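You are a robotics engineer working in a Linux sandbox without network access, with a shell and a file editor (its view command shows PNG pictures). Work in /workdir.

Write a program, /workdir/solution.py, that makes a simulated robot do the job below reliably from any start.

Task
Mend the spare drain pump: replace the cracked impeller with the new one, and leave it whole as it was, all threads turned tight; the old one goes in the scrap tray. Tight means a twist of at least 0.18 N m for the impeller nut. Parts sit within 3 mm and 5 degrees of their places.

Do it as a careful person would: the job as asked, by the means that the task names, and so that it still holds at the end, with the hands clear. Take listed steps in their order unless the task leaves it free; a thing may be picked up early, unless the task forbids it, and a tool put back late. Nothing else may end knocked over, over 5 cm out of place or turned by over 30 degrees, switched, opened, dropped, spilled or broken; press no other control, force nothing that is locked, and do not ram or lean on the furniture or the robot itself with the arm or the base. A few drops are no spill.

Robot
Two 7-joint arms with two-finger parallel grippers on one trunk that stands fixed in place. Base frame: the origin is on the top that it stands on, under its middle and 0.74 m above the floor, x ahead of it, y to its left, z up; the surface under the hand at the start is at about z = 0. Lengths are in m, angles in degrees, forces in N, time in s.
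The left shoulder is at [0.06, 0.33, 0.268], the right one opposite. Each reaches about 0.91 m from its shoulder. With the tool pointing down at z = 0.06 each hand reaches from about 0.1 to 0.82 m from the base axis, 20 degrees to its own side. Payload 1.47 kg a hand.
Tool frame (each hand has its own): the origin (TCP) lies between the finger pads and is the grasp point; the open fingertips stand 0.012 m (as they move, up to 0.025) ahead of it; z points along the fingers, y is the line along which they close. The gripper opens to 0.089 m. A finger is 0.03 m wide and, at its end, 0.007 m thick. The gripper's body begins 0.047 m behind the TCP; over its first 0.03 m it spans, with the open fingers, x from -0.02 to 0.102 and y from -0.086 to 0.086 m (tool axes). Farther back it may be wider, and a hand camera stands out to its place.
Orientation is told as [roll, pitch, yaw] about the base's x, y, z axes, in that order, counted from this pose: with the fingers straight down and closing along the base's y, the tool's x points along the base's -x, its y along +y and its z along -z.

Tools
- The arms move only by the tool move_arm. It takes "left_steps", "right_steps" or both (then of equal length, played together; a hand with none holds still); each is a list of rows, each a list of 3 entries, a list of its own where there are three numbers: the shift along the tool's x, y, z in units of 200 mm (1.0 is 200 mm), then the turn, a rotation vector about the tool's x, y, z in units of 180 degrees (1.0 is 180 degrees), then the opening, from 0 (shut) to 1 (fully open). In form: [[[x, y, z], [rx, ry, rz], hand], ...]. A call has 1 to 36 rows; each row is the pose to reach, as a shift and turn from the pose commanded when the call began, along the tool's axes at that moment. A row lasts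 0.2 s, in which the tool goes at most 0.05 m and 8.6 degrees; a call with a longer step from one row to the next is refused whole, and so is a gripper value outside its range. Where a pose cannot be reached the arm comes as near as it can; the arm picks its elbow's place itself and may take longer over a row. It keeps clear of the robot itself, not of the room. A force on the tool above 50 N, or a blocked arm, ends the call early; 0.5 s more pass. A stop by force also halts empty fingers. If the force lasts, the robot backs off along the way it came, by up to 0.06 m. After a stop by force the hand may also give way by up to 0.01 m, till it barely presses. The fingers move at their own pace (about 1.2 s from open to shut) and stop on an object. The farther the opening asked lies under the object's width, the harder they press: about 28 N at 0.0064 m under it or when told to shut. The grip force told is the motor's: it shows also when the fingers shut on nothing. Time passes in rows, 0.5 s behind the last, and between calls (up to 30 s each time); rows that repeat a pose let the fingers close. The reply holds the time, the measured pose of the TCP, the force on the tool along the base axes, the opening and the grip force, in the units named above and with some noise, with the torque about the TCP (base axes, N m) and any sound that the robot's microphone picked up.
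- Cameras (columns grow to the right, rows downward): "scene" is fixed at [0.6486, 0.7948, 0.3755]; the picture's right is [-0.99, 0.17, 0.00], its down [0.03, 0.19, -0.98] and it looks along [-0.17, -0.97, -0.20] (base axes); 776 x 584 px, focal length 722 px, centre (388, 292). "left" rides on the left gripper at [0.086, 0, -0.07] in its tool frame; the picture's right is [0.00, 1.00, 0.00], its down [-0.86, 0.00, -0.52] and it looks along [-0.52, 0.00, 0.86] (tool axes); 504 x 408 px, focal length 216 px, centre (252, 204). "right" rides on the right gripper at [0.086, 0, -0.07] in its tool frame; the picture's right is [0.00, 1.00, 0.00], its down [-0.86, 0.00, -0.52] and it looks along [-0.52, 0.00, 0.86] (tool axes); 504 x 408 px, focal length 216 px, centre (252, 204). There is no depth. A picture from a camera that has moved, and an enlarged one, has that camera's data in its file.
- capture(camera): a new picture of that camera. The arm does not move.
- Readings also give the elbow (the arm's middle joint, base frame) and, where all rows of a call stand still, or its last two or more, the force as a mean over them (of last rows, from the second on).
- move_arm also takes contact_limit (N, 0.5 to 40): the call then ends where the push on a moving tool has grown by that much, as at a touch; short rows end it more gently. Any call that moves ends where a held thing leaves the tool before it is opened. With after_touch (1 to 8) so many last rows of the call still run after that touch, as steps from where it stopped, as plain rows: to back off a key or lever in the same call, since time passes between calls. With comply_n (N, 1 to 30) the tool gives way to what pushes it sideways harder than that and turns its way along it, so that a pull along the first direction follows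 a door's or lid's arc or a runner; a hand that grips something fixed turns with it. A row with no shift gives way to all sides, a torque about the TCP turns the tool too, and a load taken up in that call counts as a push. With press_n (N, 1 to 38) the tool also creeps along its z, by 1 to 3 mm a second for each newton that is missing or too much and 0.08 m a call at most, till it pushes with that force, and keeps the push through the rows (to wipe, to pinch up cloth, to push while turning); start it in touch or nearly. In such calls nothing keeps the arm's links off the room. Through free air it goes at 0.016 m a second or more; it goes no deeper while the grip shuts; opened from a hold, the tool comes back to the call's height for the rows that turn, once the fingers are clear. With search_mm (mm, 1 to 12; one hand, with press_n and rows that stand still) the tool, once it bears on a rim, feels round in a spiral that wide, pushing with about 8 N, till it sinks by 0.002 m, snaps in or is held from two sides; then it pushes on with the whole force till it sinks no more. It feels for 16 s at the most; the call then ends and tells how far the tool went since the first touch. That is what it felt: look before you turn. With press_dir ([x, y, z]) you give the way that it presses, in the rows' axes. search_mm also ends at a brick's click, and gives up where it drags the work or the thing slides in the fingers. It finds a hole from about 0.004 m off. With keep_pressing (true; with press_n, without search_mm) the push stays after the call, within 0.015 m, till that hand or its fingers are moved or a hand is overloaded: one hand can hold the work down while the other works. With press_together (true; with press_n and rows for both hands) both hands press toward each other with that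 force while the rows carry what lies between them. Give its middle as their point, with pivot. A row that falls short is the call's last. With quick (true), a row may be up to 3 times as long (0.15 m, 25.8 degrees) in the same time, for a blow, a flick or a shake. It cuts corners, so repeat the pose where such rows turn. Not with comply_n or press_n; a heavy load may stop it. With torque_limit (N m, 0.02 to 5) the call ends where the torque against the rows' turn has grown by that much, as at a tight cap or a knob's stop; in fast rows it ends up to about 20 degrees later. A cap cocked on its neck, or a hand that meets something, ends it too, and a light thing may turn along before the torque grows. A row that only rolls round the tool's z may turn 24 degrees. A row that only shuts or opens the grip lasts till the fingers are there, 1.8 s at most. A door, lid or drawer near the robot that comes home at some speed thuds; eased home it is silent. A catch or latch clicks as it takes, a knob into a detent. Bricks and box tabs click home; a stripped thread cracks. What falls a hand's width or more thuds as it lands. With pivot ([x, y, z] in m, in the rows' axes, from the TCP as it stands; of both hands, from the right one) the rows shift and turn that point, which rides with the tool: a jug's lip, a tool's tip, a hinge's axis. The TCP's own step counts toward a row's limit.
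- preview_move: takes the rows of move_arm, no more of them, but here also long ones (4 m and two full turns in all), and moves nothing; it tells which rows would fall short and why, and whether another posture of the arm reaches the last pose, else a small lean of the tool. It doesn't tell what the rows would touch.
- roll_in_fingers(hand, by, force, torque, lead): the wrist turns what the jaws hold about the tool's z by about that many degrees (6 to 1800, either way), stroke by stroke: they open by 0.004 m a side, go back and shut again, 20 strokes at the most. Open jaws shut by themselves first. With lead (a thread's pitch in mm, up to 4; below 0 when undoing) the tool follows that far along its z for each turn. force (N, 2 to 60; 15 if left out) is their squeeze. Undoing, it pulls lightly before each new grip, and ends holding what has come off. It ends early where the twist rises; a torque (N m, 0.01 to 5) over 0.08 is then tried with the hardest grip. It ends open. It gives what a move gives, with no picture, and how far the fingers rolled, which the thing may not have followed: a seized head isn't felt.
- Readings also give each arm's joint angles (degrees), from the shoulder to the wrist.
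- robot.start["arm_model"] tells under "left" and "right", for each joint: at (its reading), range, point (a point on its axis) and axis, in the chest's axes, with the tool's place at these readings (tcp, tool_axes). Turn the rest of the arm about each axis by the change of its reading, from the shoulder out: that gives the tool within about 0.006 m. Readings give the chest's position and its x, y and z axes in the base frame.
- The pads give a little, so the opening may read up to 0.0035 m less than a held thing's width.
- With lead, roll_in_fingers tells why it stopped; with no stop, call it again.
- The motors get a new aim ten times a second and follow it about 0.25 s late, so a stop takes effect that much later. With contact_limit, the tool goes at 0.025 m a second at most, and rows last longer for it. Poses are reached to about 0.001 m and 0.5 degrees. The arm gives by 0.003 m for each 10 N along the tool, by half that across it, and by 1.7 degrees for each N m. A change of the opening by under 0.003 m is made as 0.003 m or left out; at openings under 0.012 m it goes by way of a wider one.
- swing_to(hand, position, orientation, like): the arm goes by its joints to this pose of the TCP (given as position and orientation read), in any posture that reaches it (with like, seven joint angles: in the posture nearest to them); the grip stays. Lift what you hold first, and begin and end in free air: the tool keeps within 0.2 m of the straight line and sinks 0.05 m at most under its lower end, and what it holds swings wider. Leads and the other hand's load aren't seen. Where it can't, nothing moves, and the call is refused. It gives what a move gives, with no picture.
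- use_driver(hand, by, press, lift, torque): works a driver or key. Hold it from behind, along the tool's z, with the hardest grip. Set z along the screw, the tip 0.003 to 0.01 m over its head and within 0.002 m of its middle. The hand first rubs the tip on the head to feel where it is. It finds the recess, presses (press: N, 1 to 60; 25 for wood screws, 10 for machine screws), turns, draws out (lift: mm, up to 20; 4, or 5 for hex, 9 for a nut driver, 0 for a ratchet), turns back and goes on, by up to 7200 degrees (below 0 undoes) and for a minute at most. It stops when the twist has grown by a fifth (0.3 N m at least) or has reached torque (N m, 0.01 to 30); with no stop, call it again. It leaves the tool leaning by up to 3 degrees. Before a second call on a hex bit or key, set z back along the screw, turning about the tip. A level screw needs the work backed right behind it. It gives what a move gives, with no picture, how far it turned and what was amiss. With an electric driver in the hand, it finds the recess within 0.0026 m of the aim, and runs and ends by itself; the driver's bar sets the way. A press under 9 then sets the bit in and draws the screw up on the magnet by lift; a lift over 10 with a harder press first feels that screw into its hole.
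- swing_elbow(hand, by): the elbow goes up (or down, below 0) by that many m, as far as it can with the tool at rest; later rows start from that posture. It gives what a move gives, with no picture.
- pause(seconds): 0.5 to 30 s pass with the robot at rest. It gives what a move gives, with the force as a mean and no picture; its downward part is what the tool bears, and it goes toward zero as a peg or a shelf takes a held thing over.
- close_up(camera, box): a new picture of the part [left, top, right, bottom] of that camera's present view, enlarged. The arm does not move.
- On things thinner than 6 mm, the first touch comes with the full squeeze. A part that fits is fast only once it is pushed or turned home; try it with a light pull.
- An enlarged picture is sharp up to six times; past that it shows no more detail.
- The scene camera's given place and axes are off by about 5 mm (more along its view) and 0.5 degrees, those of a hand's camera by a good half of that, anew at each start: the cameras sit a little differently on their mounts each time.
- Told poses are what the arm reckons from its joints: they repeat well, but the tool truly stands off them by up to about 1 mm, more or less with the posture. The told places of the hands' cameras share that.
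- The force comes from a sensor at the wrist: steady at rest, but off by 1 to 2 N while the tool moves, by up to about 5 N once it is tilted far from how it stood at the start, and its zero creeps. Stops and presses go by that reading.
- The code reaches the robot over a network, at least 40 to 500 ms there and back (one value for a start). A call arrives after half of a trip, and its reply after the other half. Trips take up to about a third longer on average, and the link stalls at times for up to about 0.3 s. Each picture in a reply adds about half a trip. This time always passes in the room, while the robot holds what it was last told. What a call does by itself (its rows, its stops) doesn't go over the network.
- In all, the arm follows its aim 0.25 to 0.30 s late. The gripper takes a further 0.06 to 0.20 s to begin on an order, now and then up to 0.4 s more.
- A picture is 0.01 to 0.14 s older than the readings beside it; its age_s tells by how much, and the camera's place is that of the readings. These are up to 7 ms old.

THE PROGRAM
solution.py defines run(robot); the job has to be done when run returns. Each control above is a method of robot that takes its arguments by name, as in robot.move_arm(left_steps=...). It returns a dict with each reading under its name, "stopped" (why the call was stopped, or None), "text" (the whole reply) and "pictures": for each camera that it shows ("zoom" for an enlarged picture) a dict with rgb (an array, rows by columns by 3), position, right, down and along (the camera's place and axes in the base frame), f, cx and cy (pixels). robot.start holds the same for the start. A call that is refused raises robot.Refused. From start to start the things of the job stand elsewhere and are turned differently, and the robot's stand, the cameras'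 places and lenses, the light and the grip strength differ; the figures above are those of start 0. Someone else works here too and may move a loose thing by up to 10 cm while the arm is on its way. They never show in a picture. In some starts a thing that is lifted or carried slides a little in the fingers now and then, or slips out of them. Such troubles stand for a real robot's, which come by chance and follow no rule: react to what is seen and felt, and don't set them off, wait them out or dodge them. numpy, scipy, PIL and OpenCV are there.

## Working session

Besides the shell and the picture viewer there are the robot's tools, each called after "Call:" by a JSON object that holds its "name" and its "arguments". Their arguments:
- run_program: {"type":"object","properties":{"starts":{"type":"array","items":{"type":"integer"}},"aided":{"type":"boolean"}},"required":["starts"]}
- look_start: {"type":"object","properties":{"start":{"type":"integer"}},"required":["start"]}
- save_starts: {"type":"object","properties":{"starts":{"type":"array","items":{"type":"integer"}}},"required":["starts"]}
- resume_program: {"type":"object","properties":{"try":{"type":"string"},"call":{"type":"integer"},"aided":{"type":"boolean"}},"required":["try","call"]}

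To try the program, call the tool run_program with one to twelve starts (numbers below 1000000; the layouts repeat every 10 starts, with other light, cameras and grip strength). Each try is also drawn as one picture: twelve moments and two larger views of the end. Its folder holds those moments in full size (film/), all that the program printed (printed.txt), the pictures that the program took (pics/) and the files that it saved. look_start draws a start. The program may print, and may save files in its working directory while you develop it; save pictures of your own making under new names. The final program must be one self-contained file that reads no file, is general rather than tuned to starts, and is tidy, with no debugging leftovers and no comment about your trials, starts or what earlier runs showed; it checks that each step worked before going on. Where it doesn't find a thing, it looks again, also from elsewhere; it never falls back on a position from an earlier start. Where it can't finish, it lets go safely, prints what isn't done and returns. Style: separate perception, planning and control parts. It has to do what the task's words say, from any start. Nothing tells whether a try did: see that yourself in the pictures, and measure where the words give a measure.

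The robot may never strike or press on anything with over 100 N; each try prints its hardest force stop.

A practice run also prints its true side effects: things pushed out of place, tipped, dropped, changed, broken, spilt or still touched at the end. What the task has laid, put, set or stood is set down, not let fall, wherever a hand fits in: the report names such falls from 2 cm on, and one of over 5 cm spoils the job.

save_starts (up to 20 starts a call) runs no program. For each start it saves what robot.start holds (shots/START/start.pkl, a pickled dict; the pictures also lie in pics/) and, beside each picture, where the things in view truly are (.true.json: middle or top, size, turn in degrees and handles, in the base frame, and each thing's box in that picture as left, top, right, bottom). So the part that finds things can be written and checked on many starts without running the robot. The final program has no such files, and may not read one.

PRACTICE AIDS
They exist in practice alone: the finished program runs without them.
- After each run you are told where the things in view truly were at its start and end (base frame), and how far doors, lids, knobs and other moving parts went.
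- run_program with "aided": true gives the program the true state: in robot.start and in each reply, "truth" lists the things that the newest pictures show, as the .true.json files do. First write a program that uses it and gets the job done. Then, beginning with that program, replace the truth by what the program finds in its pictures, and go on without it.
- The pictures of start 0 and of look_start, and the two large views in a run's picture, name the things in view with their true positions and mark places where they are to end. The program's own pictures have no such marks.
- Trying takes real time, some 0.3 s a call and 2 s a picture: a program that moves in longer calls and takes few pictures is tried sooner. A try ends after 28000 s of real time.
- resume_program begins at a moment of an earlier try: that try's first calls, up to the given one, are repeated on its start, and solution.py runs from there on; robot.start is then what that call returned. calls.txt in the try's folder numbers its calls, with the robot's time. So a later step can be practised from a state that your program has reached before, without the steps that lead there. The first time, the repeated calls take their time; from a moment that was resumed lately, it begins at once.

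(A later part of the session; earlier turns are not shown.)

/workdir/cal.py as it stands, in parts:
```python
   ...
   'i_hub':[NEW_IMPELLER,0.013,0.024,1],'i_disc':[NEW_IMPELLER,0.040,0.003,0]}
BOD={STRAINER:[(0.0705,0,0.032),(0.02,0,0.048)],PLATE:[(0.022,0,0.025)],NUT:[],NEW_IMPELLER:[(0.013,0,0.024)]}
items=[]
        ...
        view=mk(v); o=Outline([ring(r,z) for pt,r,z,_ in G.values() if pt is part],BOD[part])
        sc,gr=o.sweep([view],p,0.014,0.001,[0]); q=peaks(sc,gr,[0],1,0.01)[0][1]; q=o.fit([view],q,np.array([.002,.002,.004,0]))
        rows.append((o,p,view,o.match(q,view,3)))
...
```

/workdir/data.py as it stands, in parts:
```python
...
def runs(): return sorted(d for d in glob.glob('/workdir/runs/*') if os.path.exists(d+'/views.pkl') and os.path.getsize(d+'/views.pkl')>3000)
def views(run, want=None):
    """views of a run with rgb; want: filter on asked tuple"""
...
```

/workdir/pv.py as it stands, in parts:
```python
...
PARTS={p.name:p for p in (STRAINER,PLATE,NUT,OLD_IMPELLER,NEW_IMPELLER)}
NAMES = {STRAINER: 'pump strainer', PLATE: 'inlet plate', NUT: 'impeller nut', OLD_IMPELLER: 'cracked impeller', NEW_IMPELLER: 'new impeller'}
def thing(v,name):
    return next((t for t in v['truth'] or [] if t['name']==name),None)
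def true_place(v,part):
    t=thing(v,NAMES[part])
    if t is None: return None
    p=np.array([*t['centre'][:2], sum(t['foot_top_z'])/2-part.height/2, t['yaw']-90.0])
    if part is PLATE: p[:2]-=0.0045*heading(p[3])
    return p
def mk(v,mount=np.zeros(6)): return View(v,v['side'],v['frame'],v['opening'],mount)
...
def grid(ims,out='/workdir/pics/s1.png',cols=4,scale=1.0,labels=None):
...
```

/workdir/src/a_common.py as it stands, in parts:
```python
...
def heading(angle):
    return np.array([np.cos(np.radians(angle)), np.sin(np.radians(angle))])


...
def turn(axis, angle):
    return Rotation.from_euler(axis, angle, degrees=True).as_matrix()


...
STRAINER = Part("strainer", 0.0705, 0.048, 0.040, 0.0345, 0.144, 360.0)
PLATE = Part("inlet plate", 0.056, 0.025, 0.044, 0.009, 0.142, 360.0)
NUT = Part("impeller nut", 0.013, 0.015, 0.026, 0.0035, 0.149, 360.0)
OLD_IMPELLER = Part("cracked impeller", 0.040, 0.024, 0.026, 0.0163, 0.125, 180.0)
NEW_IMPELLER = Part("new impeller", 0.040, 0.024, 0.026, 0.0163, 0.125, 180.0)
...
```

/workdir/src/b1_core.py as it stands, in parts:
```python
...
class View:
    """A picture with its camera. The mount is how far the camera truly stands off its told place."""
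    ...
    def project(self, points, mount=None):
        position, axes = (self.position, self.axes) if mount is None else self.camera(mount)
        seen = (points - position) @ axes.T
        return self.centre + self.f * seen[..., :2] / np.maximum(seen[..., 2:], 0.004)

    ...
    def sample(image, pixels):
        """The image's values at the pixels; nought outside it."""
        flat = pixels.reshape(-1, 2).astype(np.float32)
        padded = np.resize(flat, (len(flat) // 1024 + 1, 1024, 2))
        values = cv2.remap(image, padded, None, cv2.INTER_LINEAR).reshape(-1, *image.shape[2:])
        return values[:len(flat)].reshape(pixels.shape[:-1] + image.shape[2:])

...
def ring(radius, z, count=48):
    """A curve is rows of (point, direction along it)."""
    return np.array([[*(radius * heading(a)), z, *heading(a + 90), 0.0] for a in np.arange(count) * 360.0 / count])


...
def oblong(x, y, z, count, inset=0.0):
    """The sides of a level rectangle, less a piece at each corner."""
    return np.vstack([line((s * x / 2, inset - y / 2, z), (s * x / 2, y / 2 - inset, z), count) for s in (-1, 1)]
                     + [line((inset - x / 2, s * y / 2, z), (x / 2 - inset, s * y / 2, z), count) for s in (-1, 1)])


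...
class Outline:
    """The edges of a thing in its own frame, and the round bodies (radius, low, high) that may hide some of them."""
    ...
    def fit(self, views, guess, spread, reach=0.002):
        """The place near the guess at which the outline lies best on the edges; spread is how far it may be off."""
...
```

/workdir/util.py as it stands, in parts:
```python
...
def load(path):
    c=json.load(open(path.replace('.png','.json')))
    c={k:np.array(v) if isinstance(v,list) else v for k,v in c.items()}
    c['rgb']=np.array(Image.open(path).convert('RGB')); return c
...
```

View /workdir/pics/s1.png

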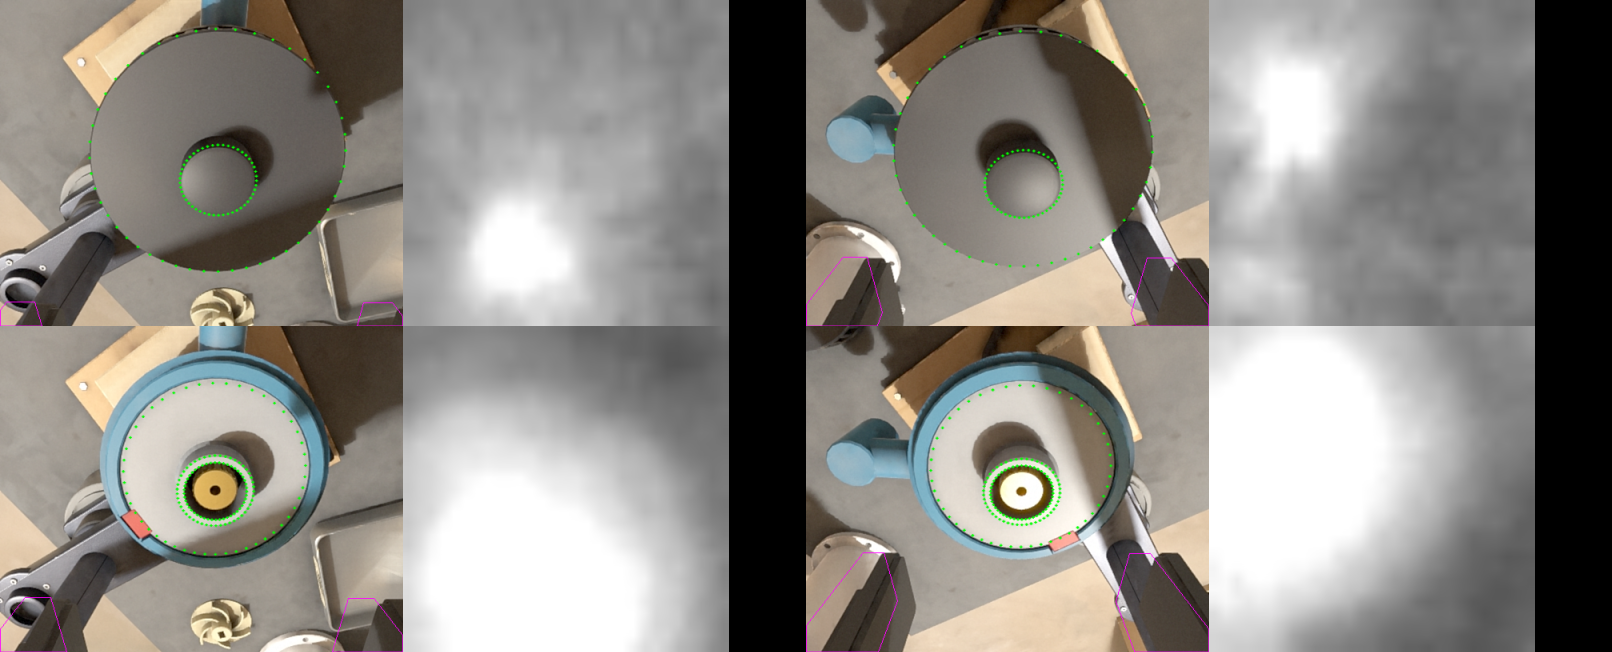

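```bash
cd /workdir && sed -i 's/0.014,0.001,\[0\]); q=peaks(sc,gr,\[0\]/0.014,0.001,[p[3]]); q=peaks(sc,gr,[p[3]]/; s/BOD={STRAINER:\[(0.0705,0,0.032),(0.02,0,0.048)\],PLATE:\[(0.022,0,0.025)\],NUT:\[\],NEW_IMPELLER:\[(0.013,0,0.024)\]}/BOD={STRAINER:[(0.019,0,0.045)],PLATE:[(0.021,0,0.024)],NUT:[],NEW_IMPELLER:[(0.012,0,0.023)]}/' cal.py && time python3 cal.py | sed 's/np.float64//g'
```

```text
281
11 {'s_top': ((70.15), (31.0), 0.24), 's_knob': ((19.05), (48.0), 0.24), 'p_out': ((57.07), (6.15), 0.16), 'p_col': ((21.7), (25.0), 0.44), 'p_bore': ((17.78), (25.0), 0.2), 'n_top': ((12.69), (15.0), 0.2), 'n_hole': ((3.28), (15.0), 0.18), 'i_hub': ((13.0), (24.0), 0.27), 'i_disc': ((40.1), (3.65), 0.2)}
12 {'s_top': ((70.15), (30.95), 0.24), 's_knob': ((19.04), (48.0), 0.23), 'p_out': ((57.09), (6.09), 0.15), 'p_col': ((21.71), (25.0), 0.44), 'p_bore': ((17.77), (25.0), 0.19), 'n_top': ((12.69), (15.0), 0.2), 'n_hole': ((3.28), (15.0), 0.18), 'i_hub': ((13.0), (24.0), 0.26), 'i_disc': ((40.09), (3.66), 0.2)}
[[ 0.33  1.81 -0.98 -0.08  0.09  0.01 -0.02 -0.59 -0.05]
 [-3.24 -0.27 -0.64  0.24  0.2   0.1   0.62  0.14 -0.06]
 [ 1.11 -0.8   3.72  0.57 -0.07  0.01  0.44 -0.17  0.45]
 [ 2.99  0.07  5.42  0.24 -0.24 -0.01  0.29  0.16  0.77]
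 [ 0.32  1.48 -0.68 -0.    0.1   0.05 -0.01 -0.73 -0.19]
 [ 2.75 -4.49 -0.83  0.24  0.14  0.07 -0.53 -0.15  0.23]
 [ 2.15 -1.33 -5.83  0.39 -0.29 -0.07 -0.31  0.49 -0.05]
 [-3.12 -0.94 -0.81  0.36  0.22  0.06  0.41  0.03  0.05]
 [-6.81  0.2   0.86 -0.18  0.5   0.15  0.    0.13  0.05]
 [ 1.13 -0.18  3.44  0.35 -0.09 -0.03  0.22 -0.2   0.23]
 [ 0.12 -3.04 -0.01  0.06  0.35  0.22 -0.59 -0.43  0.09]
 [-0.8  -1.77 -1.42  0.    0.08 -0.05  0.4  -0.3  -0.4 ]
 [ 3.34  0.31  5.29  0.12 -0.15 -0.02  0.28  0.19  0.36]
 [-1.36  1.22 -1.77  0.29 -0.02 -0.17 -0.26 -0.35 -0.14]
 [ 1.86 -1.42 -1.33 -0.02 -0.27 -0.15 -0.19 -0.23  0.04]
 [ 1.71 -0.69  0.56  0.35  0.01  0.03  0.5  -0.41  0.17]
 [ 0.1   2.82  4.55  0.17 -0.03  0.08 -0.51  0.46  0.13]
 [-1.79 -2.28  1.14  0.18 -0.06 -0.11 -0.09 -0.35  0.34]
 [-1.78 -1.85  2.67  0.21  0.3   0.06  0.35  0.26  0.36]
 [ 0.25  1.07 -0.01 -0.1  -0.04 -0.25 -0.11  0.53  0.39]
 [-1.49  0.06 -0.31 -0.04  0.03  0.03 -0.28  0.12 -0.05]
 [-3.11 -2.66  0.85  0.13  0.24  0.04 -0.32  0.33  0.07]
 [-0.3  -3.16 -2.27  0.42 -0.08 -0.07  0.11 -0.24 -0.09]
 [ 2.65 -0.52  3.95 -0.58 -0.04 -0.03 -0.08 -0.37  0.28]
 [ 1.4  -1.96 -1.49  0.27  0.39  0.05 -0.16 -0.32 -0.15]
 [-2.88 -0.71  0.53  0.11 -0.24 -0.25  0.12  0.1   0.38]
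 [-1.41 -0.53  5.33 -0.09  0.    0.02 -0.36 -0.16  0.47]
 [-1.03 -2.74  1.62  0.28 -0.04 -0.09 -0.1   0.6   0.25]]
real	0m33.656s
user	0m33.586s
sys	0m0.232s
```

```bash
cd /workdir && cat > t3.py <<'E'
from pv import *
import pickle
M=pickle.load(open('mounts.pkl','rb'))
O={STRAINER:Outline([ring(0.0701,0.031),ring(0.019,0.048)]),PLATE:Outline([ring(0.0217,0.025),ring(0.0178,0.025)]),NUT:Outline([ring(0.0127,0.015),ring(0.0033,0.015)]),
   NEW_IMPELLER:Outline([ring(0.013,0.024),ring(0.04,0.0036)])}
O[OLD_IMPELLER]=O[NEW_IMPELLER]
acc={}
def add(key,view,p,rmax,z0,z1,step):
    rs=np.arange(step,rmax,step); zs=np.arange(z1,z0,-step); an=np.radians(np.arange(0,360,7.5))
    pts=np.stack(np.broadcast_arrays(rs[None,:,None]*np.cos(an),rs[None,:,None]*np.sin(an),zs[:,None,None]),-1)+p[:3]
    px=view.project(pts); tg=view.project(pts+1e-4*np.stack([-np.sin(an),np.cos(an),0*an],-1))-px
    n=tg[...,::-1]*[1,-1]; n/=np.linalg.norm(n,axis=-1,keepdims=True)
    L=cv2.GaussianBlur(np.log(view.rgb+20),(0,0),0.6)
    g=np.linalg.norm(view.sample(L,px+0.7*n)-view.sample(L,px-0.7*n),axis=-1)*view.sample(view.clear,px)
    a=acc.setdefault(key,[0,0,(rmax,z0,z1,step)]); a[0]=a[0]+(g/(g+0.08)).mean(2); a[1]+=1
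for r in data.runs()[4:]:
    m=M[os.path.basename(r)]
    for v in data.views(r,lambda a:a[0] in('sight','measure')):
        part=PARTS[v['asked'][0][1]]; p=true_place(v,part)
        if p is None: continue
        seated=abs(p[2]-part.seat)<0.0007
        if not seated and abs(p[2])>0.0007: continue
        view=mk(v,m[:6]); p[2]=part.seat if seated else 0
        p=O[part].fit([view],p,np.array([.001,.001,.0003,0]),0.0015)
        key=(part.name,seated)
        if part is NUT: add(key,view,p,0.017,-0.004,0.019,0.0001)
        elif part in (STRAINER,PLATE): add(key,view,p,0.078,-0.012,0.052,0.0003)
        else: add(key,view,p,0.078 if seated else 0.045,-0.006,0.036,0.0003 if seated else 0.0002)
ims=[];lab=[]
from scipy.ndimage import maximum_filter
for key,(a,n,(rmax,z0,z1,step)) in sorted(acc.items()):
    a=a/n; mx=(a==maximum_filter(a,9))&(a>0.33)
    print(key,n,[(round((j+1)*step*1000,1),round((z1-i*step)*1000,1),round(float(a[i,j]),2)) for i,j in sorted(zip(*np.nonzero(mx)),key=lambda ij:-a[ij])[:9]])
    ims.append(cv2.applyColorMap(cv2.resize(np.clip(a*330,0,255).astype(np.uint8),None,fx=1.8,fy=1.8),cv2.COLORMAP_VIRIDIS)[...,::-1].copy()); lab.append(str(key))
grid(ims,cols=4,labels=lab)
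E
time python3 t3.py | sed 's/np.float64//g'
```

```text
('cracked impeller', np.True_) 22 [((45.9), (17.7), 0.87), ((39.9), (4.2), 0.85), ((12.9), (23.7), 0.76), ((3.9), (23.7), 0.74), ((57.9), (24.6), 0.74), ((3.3), (30.9), 0.73), ((0.3), (16.8), 0.73), ((2.1), (33.0), 0.7), ((0.9), (18.3), 0.69)]
('impeller nut', np.False_) 21 [((3.3), (15.2), 0.86), ((12.1), (15.1), 0.79), ((0.1), (9.5), 0.76), ((12.8), (14.0), 0.73), ((1.0), (19.0), 0.5), ((1.9), (12.3), 0.5), ((13.1), (5.5), 0.43), ((15.3), (10.2), 0.41), ((11.5), (1.5), 0.41)]
('impeller nut', np.True_) 36 [((3.3), (15.1), 0.89), ((0.1), (9.4), 0.77), ((12.1), (15.1), 0.73), ((0.8), (10.5), 0.7), ((0.1), (11.6), 0.7), ((12.7), (14.0), 0.66), ((0.9), (19.0), 0.54), ((13.1), (-1.0), 0.48), ((13.1), (5.5), 0.48)]
('inlet plate', np.False_) 14 [((17.7), (25.3), 0.88), ((57.6), (4.9), 0.8), ((0.3), (-10.4), 0.76), ((0.3), (48.4), 0.7), ((21.3), (25.3), 0.63), ((20.1), (21.4), 0.58), ((11.4), (11.2), 0.56), ((0.3), (28.0), 0.54), ((13.8), (7.0), 0.53)]
('inlet plate', np.True_) 130 [((17.7), (25.3), 0.92), ((3.0), (22.3), 0.89), ((12.9), (21.4), 0.87), ((57.6), (5.2), 0.84), ((14.1), (18.1), 0.8), ((0.3), (-10.1), 0.76), ((0.3), (27.4), 0.76), ((70.8), (2.2), 0.76), ((0.9), (17.5), 0.75)]
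('new impeller', np.False_) 35 [((40.0), (4.0), 0.76), ((13.0), (23.8), 0.73), ((4.6), (24.8), 0.55), ((0.2), (17.0), 0.5), ((2.6), (18.8), 0.5), ((6.4), (24.8), 0.47), ((15.0), (20.2), 0.46), ((13.2), (4.6), 0.45), ((1.4), (15.2), 0.45)]
('new impeller', np.True_) 22 [((40.2), (3.9), 0.81), ((45.9), (17.7), 0.79), ((12.9), (23.7), 0.77), ((2.1), (33.0), 0.68), ((3.3), (30.6), 0.67), ((3.9), (23.7), 0.66), ((4.8), (28.2), 0.64), ((0.3), (19.8), 0.62), ((0.3), (-2.4), 0.62)]
('strainer', np.False_) 19 [((70.2), (31.3), 0.66), ((19.2), (47.8), 0.55), ((0.3), (8.5), 0.5), ((71.4), (19.9), 0.43), ((71.4), (15.4), 0.42), ((72.0), (41.2), 0.4), ((71.7), (46.0), 0.39), ((71.1), (10.3), 0.39), ((70.8), (6.7), 0.38)]
('strainer', np.True_) 135 [((70.2), (31.0), 0.75), ((19.2), (47.5), 0.7), ((20.1), (32.8), 0.5), ((0.3), (-6.5), 0.43), ((2.1), (-11.9), 0.43), ((0.3), (5.8), 0.43), ((21.9), (38.8), 0.43), ((6.3), (-2.9), 0.4), ((7.8), (-5.9), 0.4)]
real	2m49.554s
user	2m35.677s
sys	0m26.264s
```

View /workdir/pics/s1.png

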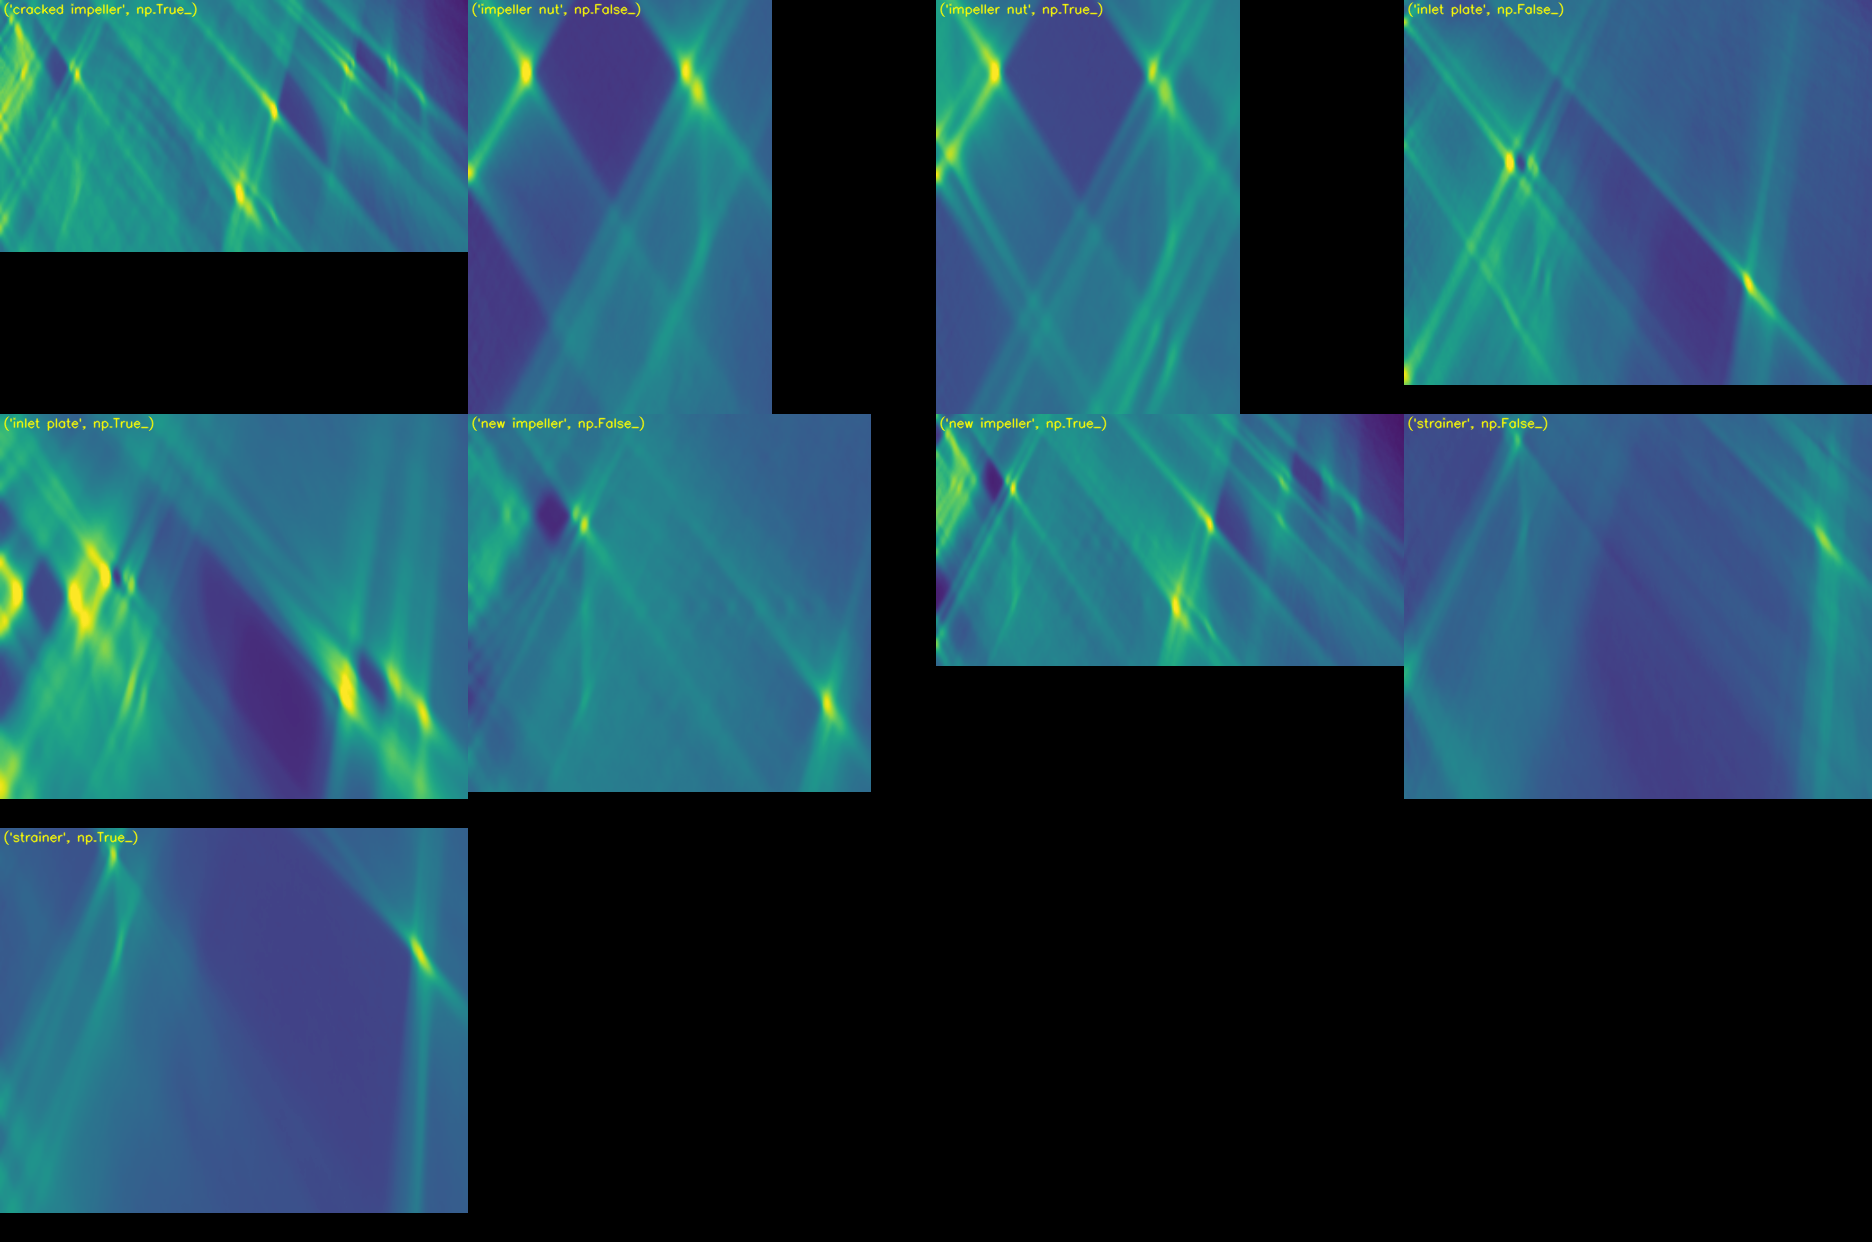

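```bash
cd /workdir && cat > t4.py <<'E'
from pv import *
import pickle
M=pickle.load(open('mounts.pkl','rb'))
O={PLATE:Outline([ring(0.0576,0.005),ring(0.0177,0.025)]),NEW_IMPELLER:Outline([ring(0.0129,0.0237),ring(0.04,0.004)])}
O[OLD_IMPELLER]=O[NEW_IMPELLER]
acc={}
def add(key,view,p,mid,half,z,n=480):
    a=(np.arange(n)+0.5-n/2)*2*half/n
    X,Y=np.meshgrid(mid[0]+a,mid[1]-a); pts=np.stack([X,Y,0*X+z],-1)@turn('z',p[3]).T+p[:3]
    px=view.project(pts); w=view.sample(view.clear,px); im=view.sample(view.rgb,px)
    L=cv2.GaussianBlur(np.log(im+20),(0,0),1); g=np.sqrt((cv2.Sobel(L,cv2.CV_32F,1,0)**2+cv2.Sobel(L,cv2.CV_32F,0,1)**2).sum(2))
    t=acc.setdefault(key,[0,0,0,mid,half]); t[0]=t[0]+im*w[...,None]; t[1]=t[1]+w; t[2]=t[2]+w*g/(g+0.25)
for r in data.runs()[4:]:
    m=M[os.path.basename(r)]
    for v in data.views(r,lambda a:a[0] in('sight','measure')):
        part=PARTS[v['asked'][0][1]]; p=true_place(v,part)
        if p is None or part not in O: continue
        seated=abs(p[2]-part.seat)<0.0007
        if not seated and abs(p[2])>0.0007: continue
        view=mk(v,m[:6]); p[2]=part.seat if seated else 0
        p=O[part].fit([view],p,np.array([.001,.001,.0003,0]),0.0015)
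        if part is PLATE:
            for z in (0.005,0.007,0.009): add(f'tab{z}',view,p,(0.06,0),0.016,z)
        else:
            add(part.name+' 15',view,p,(0,0),0.048,0.015)
            if part is NEW_IMPELLER and not seated: add('hole',view,p,(0,0),0.016,0.024)
ims=[];lab=[]
for key,(c,w,g,mid,half) in sorted(acc.items()):
    ims.append(np.clip(c/(w[...,None]+1e-6),0,255).astype(np.uint8)); lab.append(key)
    ims.append(cv2.applyColorMap(np.clip(g/(w+1e-6)*300,0,255).astype(np.uint8),cv2.COLORMAP_VIRIDIS)[...,::-1].copy()); lab.append(key)
pickle.dump(acc,open('acc.pkl','wb'))
grid(ims,cols=4,labels=lab)
E
time python3 t4.py
```

```text
real	0m17.086s
user	0m17.376s
sys	0m0.759s
```

View /workdir/pics/s1.png

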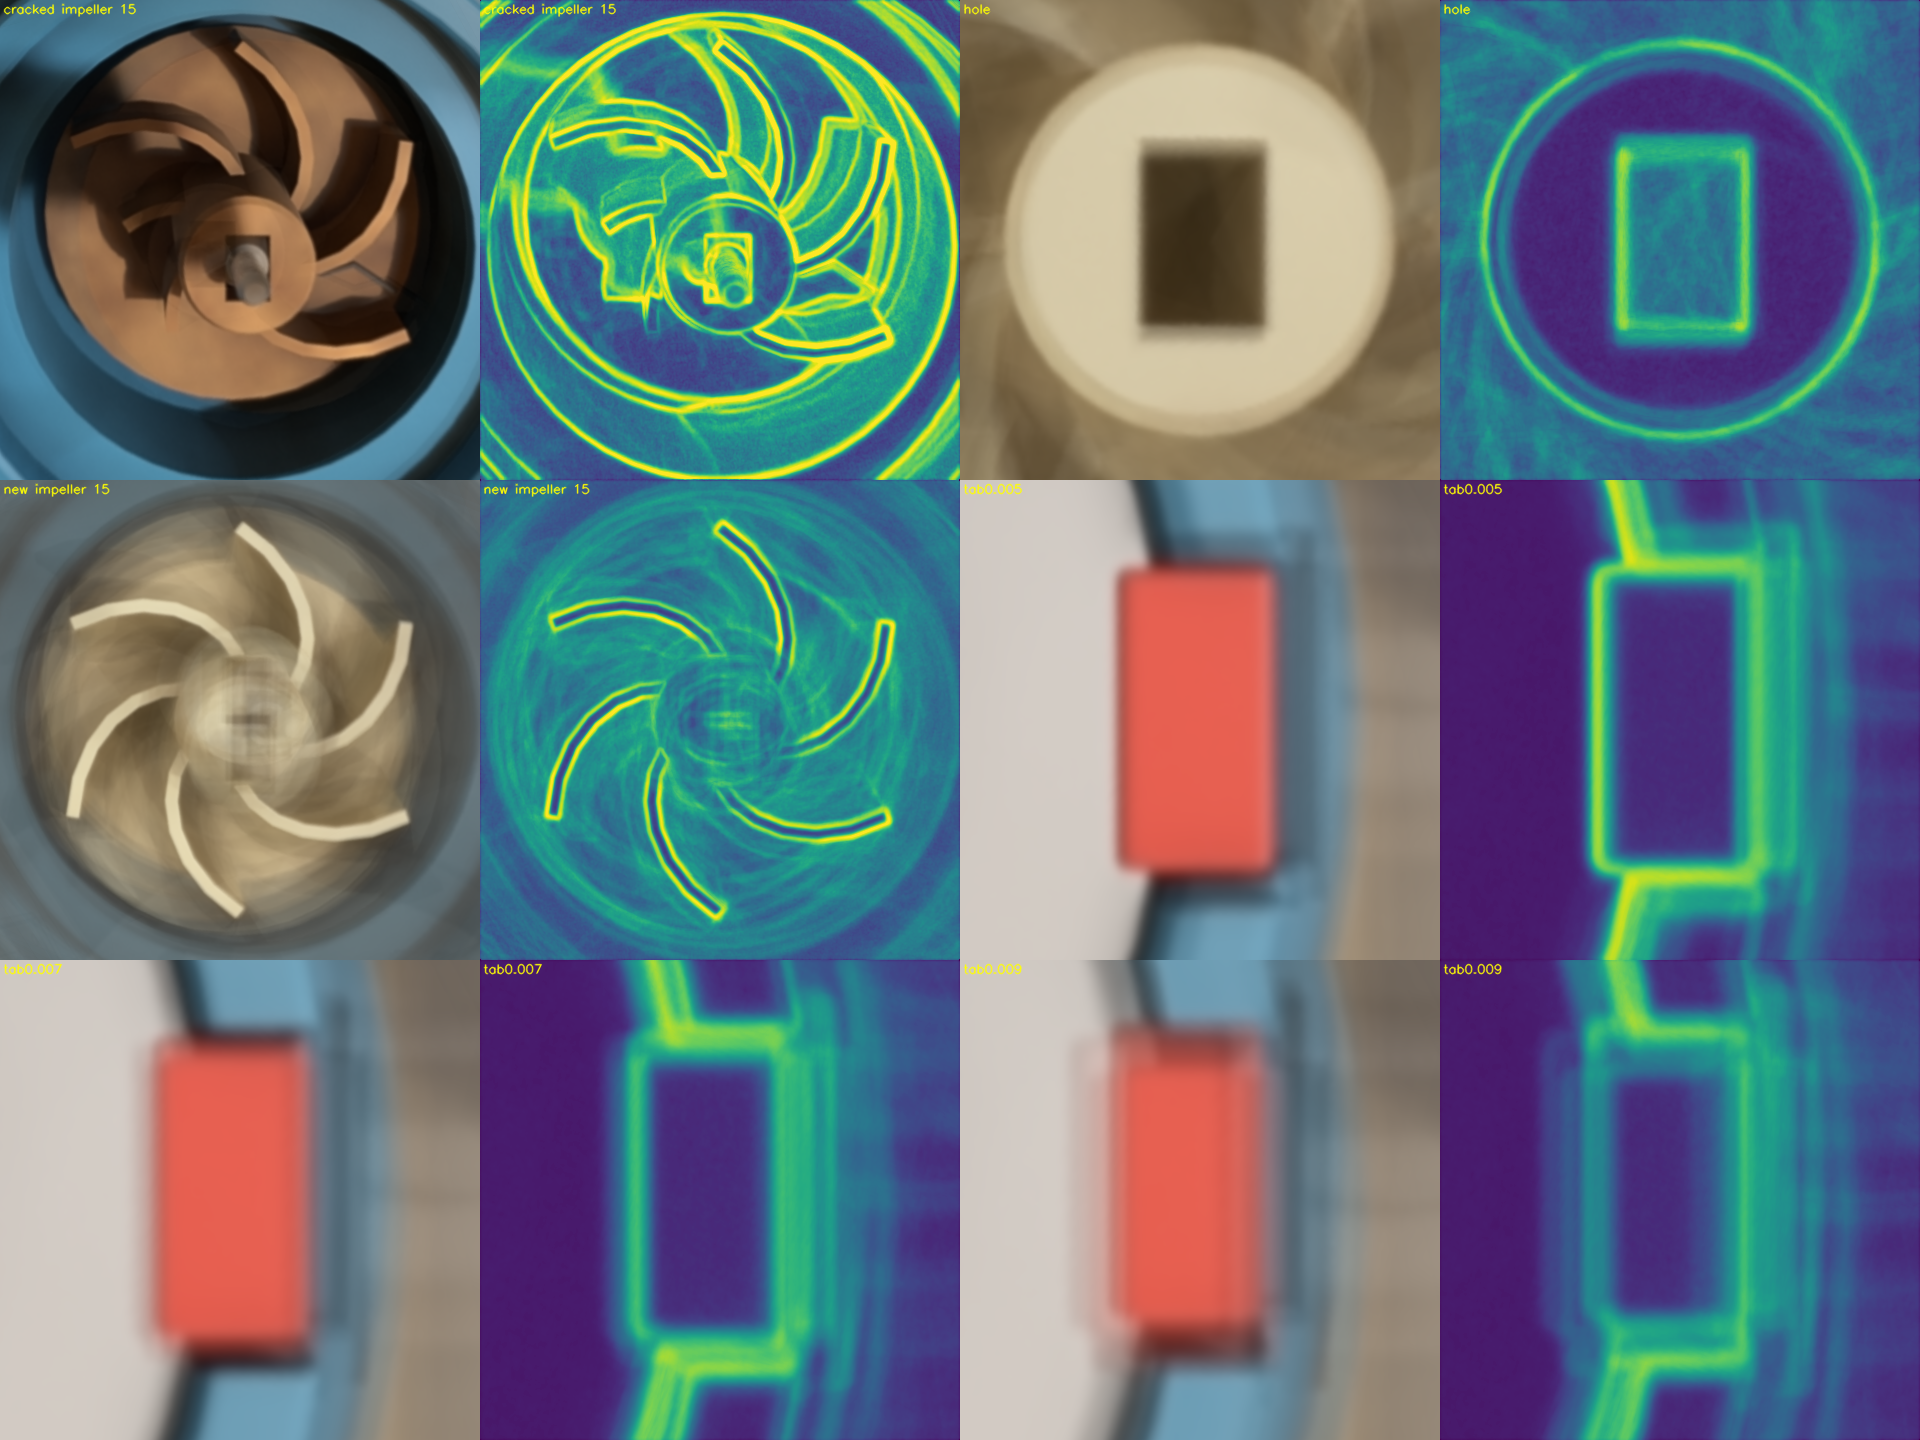

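```bash
cd /workdir && cat > t5.py <<'E'
from pv import *
import pickle
acc=pickle.load(open('acc.pkl','rb')); c,w,g,mid,half=acc['new impeller 15']; L=(c/w[...,None]).mean(2).astype(np.float32)
for r in np.arange(0.015,0.0395,0.003):
    a=np.arange(0,60,0.1); prof=0
    for k in range(6):
        px=np.stack([239.5+r/0.0002*np.cos(np.radians(a+60*k+35)),239.5-r/0.0002*np.sin(np.radians(a+60*k+35))],-1); prof=prof+View.sample(L,px)/6
    prof=np.roll(prof,300-prof.argmax()); sh=None
    pr=0
    for k in range(6):
        px=np.stack([239.5+r/0.0002*np.cos(np.radians(a+60*k+35)),239.5-r/0.0002*np.sin(np.radians(a+60*k+35))],-1); pr=pr+View.sample(L,px)/6
    d=np.roll(pr,-2)-np.roll(pr,2); print(round(r,4),round(a[d.argmax()]+35,1),round(a[d.argmin()]+35,1))
M=pickle.load(open('mounts.pkl','rb'))
acc={}
def add(key,view,p,mid,half,z,n=480,ax=np.eye(3)):
    a=(np.arange(n)+0.5-n/2)*2*half/n
    X,Y=np.meshgrid(a,-a); pts=(np.stack([X,Y,0*X],-1)@ax.T+[*mid,z])@turn('z',p[3]).T+p[:3]
    px=view.project(pts); w=view.sample(view.clear,px); im=view.sample(view.rgb,px)
    L=cv2.GaussianBlur(np.log(im+20),(0,0),1); g=np.sqrt((cv2.Sobel(L,cv2.CV_32F,1,0)**2+cv2.Sobel(L,cv2.CV_32F,0,1)**2).sum(2))
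    w=cv2.erode(w,np.ones((9,9)))
    t=acc.setdefault(key,[0,0,0,mid,half]); t[0]=t[0]+im*w[...,None]; t[1]=t[1]+w; t[2]=t[2]+w*g/(g+0.25)
for r in data.runs()[4:]:
    m=M[os.path.basename(r)]; V=data.views(r); side=V[8]['side']
    def first(name): return next((thing(v,name) for v in V if thing(v,name)),None)
    t=first('scrap tray'); tray=np.array([*t['centre'][:2],0,t['yaw']-90.]); s=first('pump strainer'); pump=np.array([*s['centre'][:2],0,s['yaw']-90.])
    l=first('drain pump leaflet'); yaw=l['yaw']-90.
    if heading(yaw)@(pump[:2]-l['centre'][:2])<0: yaw+=180
    leaf=np.array([*l['centre'][:2],0,yaw])
    for v in V:
        a=v['asked'][0][0]
        if v['side']!=side or a not in('survey','tray','locate','sight'): continue
        view=mk(v,m[:6])
        if thing(v,'scrap tray'): add('tray28',view,tray,(0,0),0.096,0.028)
        if a in('survey','sight'):
            add('board12',view,pump,(0,0),0.144,0.012); add('outlet',view,pump,(0,0),0.144,0.148)
        if a=='survey':
            add('leaf0',view,leaf,(0,0),0.24,0.0)
            an=np.radians(60); ax=np.array([[0,-np.cos(an),np.sin(an)],[1,0,0],[0,np.sin(an),np.cos(an)]])
            add('leafface',view,leaf,(0.0965-0.15*np.cos(an),0),0.24,0.15*np.sin(an),ax=ax)
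            add('leaf265',view,leaf,(0,0),0.24,0.265)
ims=[];lab=[]
for key,(c,w,g,mid,half) in sorted(acc.items()):
    ims.append(np.clip(c/(w[...,None]+1e-6),0,255).astype(np.uint8)); lab.append(key)
    ims.append(cv2.applyColorMap(np.clip(g/(w+1e-6)*300,0,255).astype(np.uint8),cv2.COLORMAP_VIRIDIS)[...,::-1].copy()); lab.append(key)
grid(ims,cols=4,labels=lab)
E
time python3 t5.py
```

```text
0.015 90.9 42.2
0.018 37.8 48.4
0.021 45.0 54.4
0.024 52.5 61.1
0.027 59.2 68.1
0.03 66.4 74.8
0.033 73.8 81.1
0.036 80.6 88.5
0.039 87.5 90.0
real	0m33.537s
user	0m34.089s
sys	0m1.715s
```

View /workdir/pics/s1.png

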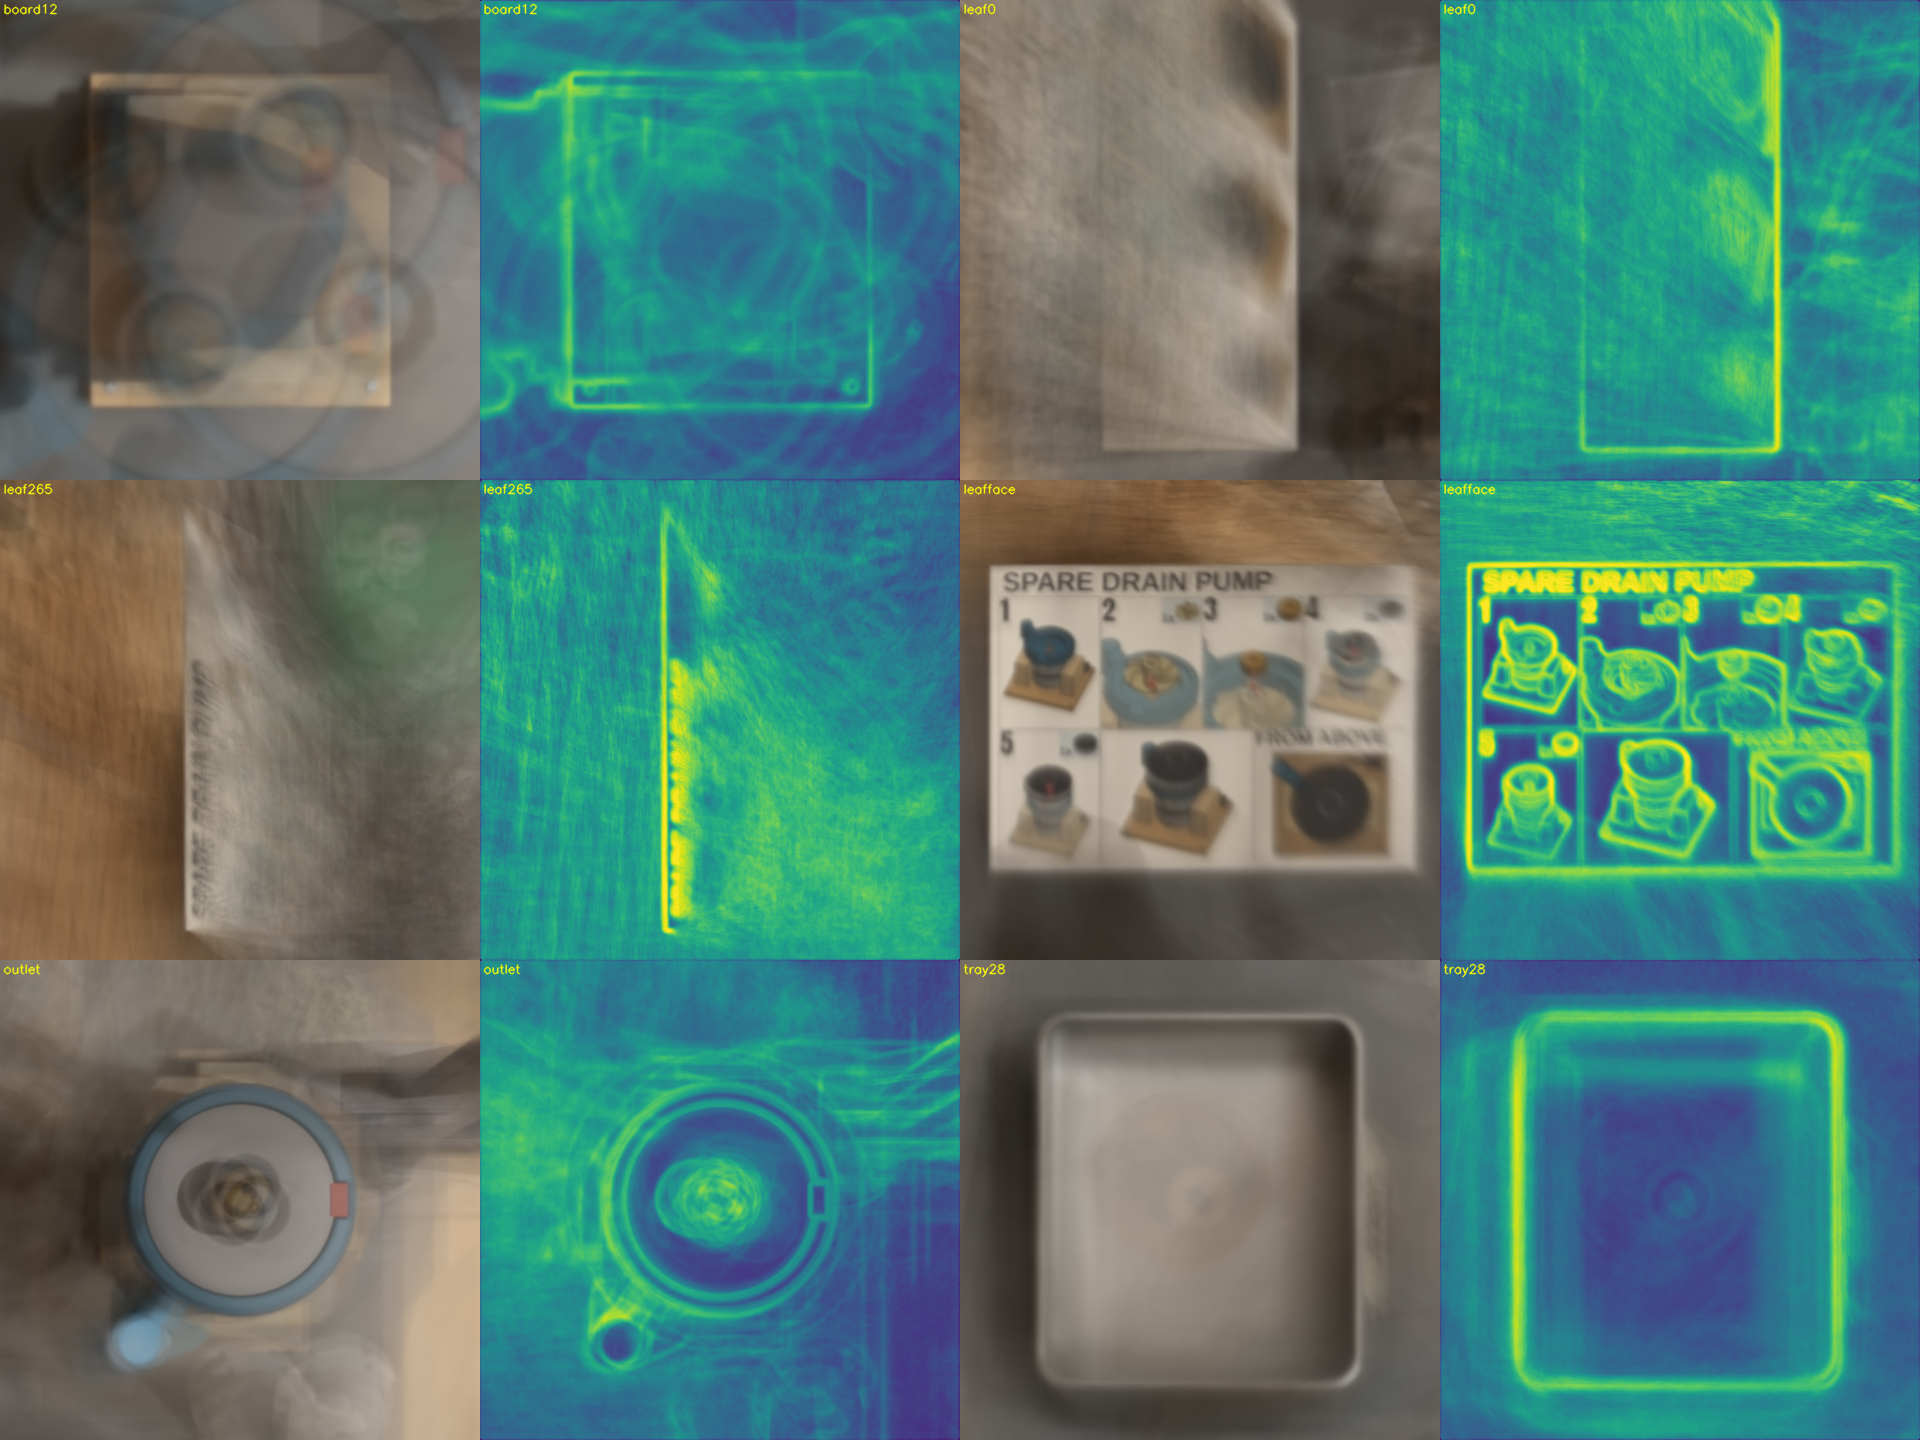

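```bash
cd /workdir && cat > t6.py <<'E'
from pv import *
import pickle
M=pickle.load(open('mounts.pkl','rb'))
S={}
def tint(view,pts):
    px=view.project(pts); ok=view.sample(view.clear,px)>0.99
    if ok.mean()<0.5: return None
    c=np.log(view.sample(view.rgb,px)[ok]+8); return np.median(np.column_stack([c[:,0]-c[:,1],c[:,1]-c[:,2],np.exp(c[:,1])]),axis=0)
SP={STRAINER:(0.045,0.032),PLATE:(0.04,0.005),NUT:(0.008,0.015),OLD_IMPELLER:(0.027,0.008),NEW_IMPELLER:(0.027,0.008)}
tilts=[]
for r in data.runs()[4:]:
    m=M[os.path.basename(r)]; V=data.views(r); side=V[8]['side']; s=thing(V[8],'pump strainer'); pump=np.array([*s['centre'][:2],0,s['yaw']-90.])
    for v in V:
        a=v['asked'][0]
        if v['side']!=side: continue
        view=mk(v,m[:6])
        if a[0] in('sight','measure','in_hand','locate'):
            part=PARTS[a[1]]; p=true_place(v,part)
            if p is None: continue
            if thing(v,NAMES[part])['tilt']>1: tilts.append((v['run'][-2:],a[0],part.name[:5],thing(v,NAMES[part])['tilt']))
            t=tint(view,p[:3]+ring(*SP[part])[:,:3])
            if t is not None: S.setdefault(part.name,[]).append(t)
            if part is PLATE:
                t=tint(view,p[:3]+oblong(0.005,0.012,0.005,3)[:,:3]@turn('z',p[3]).T+[*0.06*heading(p[3]),0])
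                if t is not None: S.setdefault('tab',[]).append(t)
            if a[0]=='sight':
                t=tint(view,np.array([*pump[:2]+0.106*heading(pump[3]-125),0.155])+ring(0.007,0)[:,:3])
                if t is not None: S.setdefault('outlet',[]).append(t)
for k,t in S.items(): print(k.ljust(17),len(t),*[np.percentile(np.array(t)[:,j],[0,3,50,97,100]).round(2) for j in range(3)])
print(tilts)
E
time python3 t6.py; grep -h "hold \[" runs/02[23]*/log.txt | awk -F'change' '{print $2}' | tr -d '[]' | awk '{if ($1*$1+$2*$2+$3*$3>0.0015^2 || $4*$4>4) print}' | head -40
```

```text
strainer          230 [-0.07 -0.01  0.06  0.11  0.2 ] [-0.04 -0.02  0.04  0.11  0.21] [ 29.12  47.99  84.39 124.52 147.3 ]
outlet            141 [-0.37 -0.27 -0.22 -0.18 -0.17] [-0.18 -0.16 -0.1  -0.05 -0.05] [123.84 132.08 161.57 198.24 214.1 ]
inlet plate       218 [-0.03 -0.02  0.05  0.18  0.2 ] [-0.02 -0.01  0.04  0.18  0.23] [ 45.68  56.46 188.21 247.06 261.01]
tab               218 [0.34 0.47 0.94 1.2  1.3 ] [0.02 0.06 0.18 0.44 0.56] [ 23.53  28.76  93.49 161.38 185.9 ]
impeller nut      143 [-0.01 -0.    0.37  0.51  0.53] [-0.02  0.    0.9   1.3   1.37] [ 45.66  58.36 103.81 262.45 262.96]
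cracked impeller  80 [0.23 0.28 0.35 0.49 0.51] [0.26 0.29 0.38 0.5  0.54] [ 20.06  25.51  43.78 119.53 128.56]
new impeller      121 [0.05 0.08 0.15 0.29 0.31] [0.16 0.2  0.33 0.48 0.52] [ 43.75  48.19 147.26 217.53 237.25]
[('t0', 'measure', 'strai', 180), ('t9', 'in_hand', 'impel', 2), ('11', 'locate', 'strai', 180), ('11', 'measure', 'strai', 180), ('11', 'measure', 'strai', 180), ('11', 'measure', 'strai', 180), ('11', 'measure', 'strai', 180), ('11', 'measure', 'strai', 180)]
  0.0008  0.0005 -0.0002 -15.9
 -0.0017 -0.0007  0.0013 -0.3
 -0.0002  0.0004  0.0001 3.0
  0.0009 -0.0004 -0.0006 2.2
 -0.0003 -0.0001  0.0007 2.8
 0.0013 0.001  0.0004 -0.7
 -0.0002 -0.0014 -0.0009 0.2
 -0.0007 -0.0007 -0.     -3.2
 -0.0014 -0.0007 -0.0015 0.3
 -0.0012 -0.0009  0.0004 0.4
 -0.0009 -0.0004  0.0005 -3.9
  0.0007 -0.0007  0.0069 0.8
  0.     -0.0005  0.0001 -2.2
 -0.0011  0.0006 -0.0008 3.8
 -0.0013  0.0007 -0.0005 0.2
  0.     -0.0016  0.0007 0.4
 -0.0004 -0.0011  0.0013 -0.1
 -0.0005 -0.0002  0.0046 2.5
 0.0008 0.0001 0.0011 3.0
 -0.0004 -0.0007  0.0002 3.1
 -0.0004  0.0012 -0.0009 0.1
 -0.001  -0.0012  0.0001 -0.0
 -0.      0.0004  0.0002 -17.0
 -0.0002 -0.0001  0.0026 -0.2
 -0.0008 -0.0004 -0.0003 4.0
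 -0.0007  0.0007  0.0001 -5.3
 0.0002 0.0002 0.0001 3.1
 -0.0002 -0.0001  0.0016 0.1
 -0.0005 -0.001   0.0013 0.7
 -0.      0.0005 -0.0015 -1.0
  0.0017 -0.0002 -0.     0.3
  0.0008 -0.0002  0.0002 -4.4
  0.0009  0.0003 -0.0013 0.1
real	0m8.627s
user	0m8.655s
sys	0m0.131s
```

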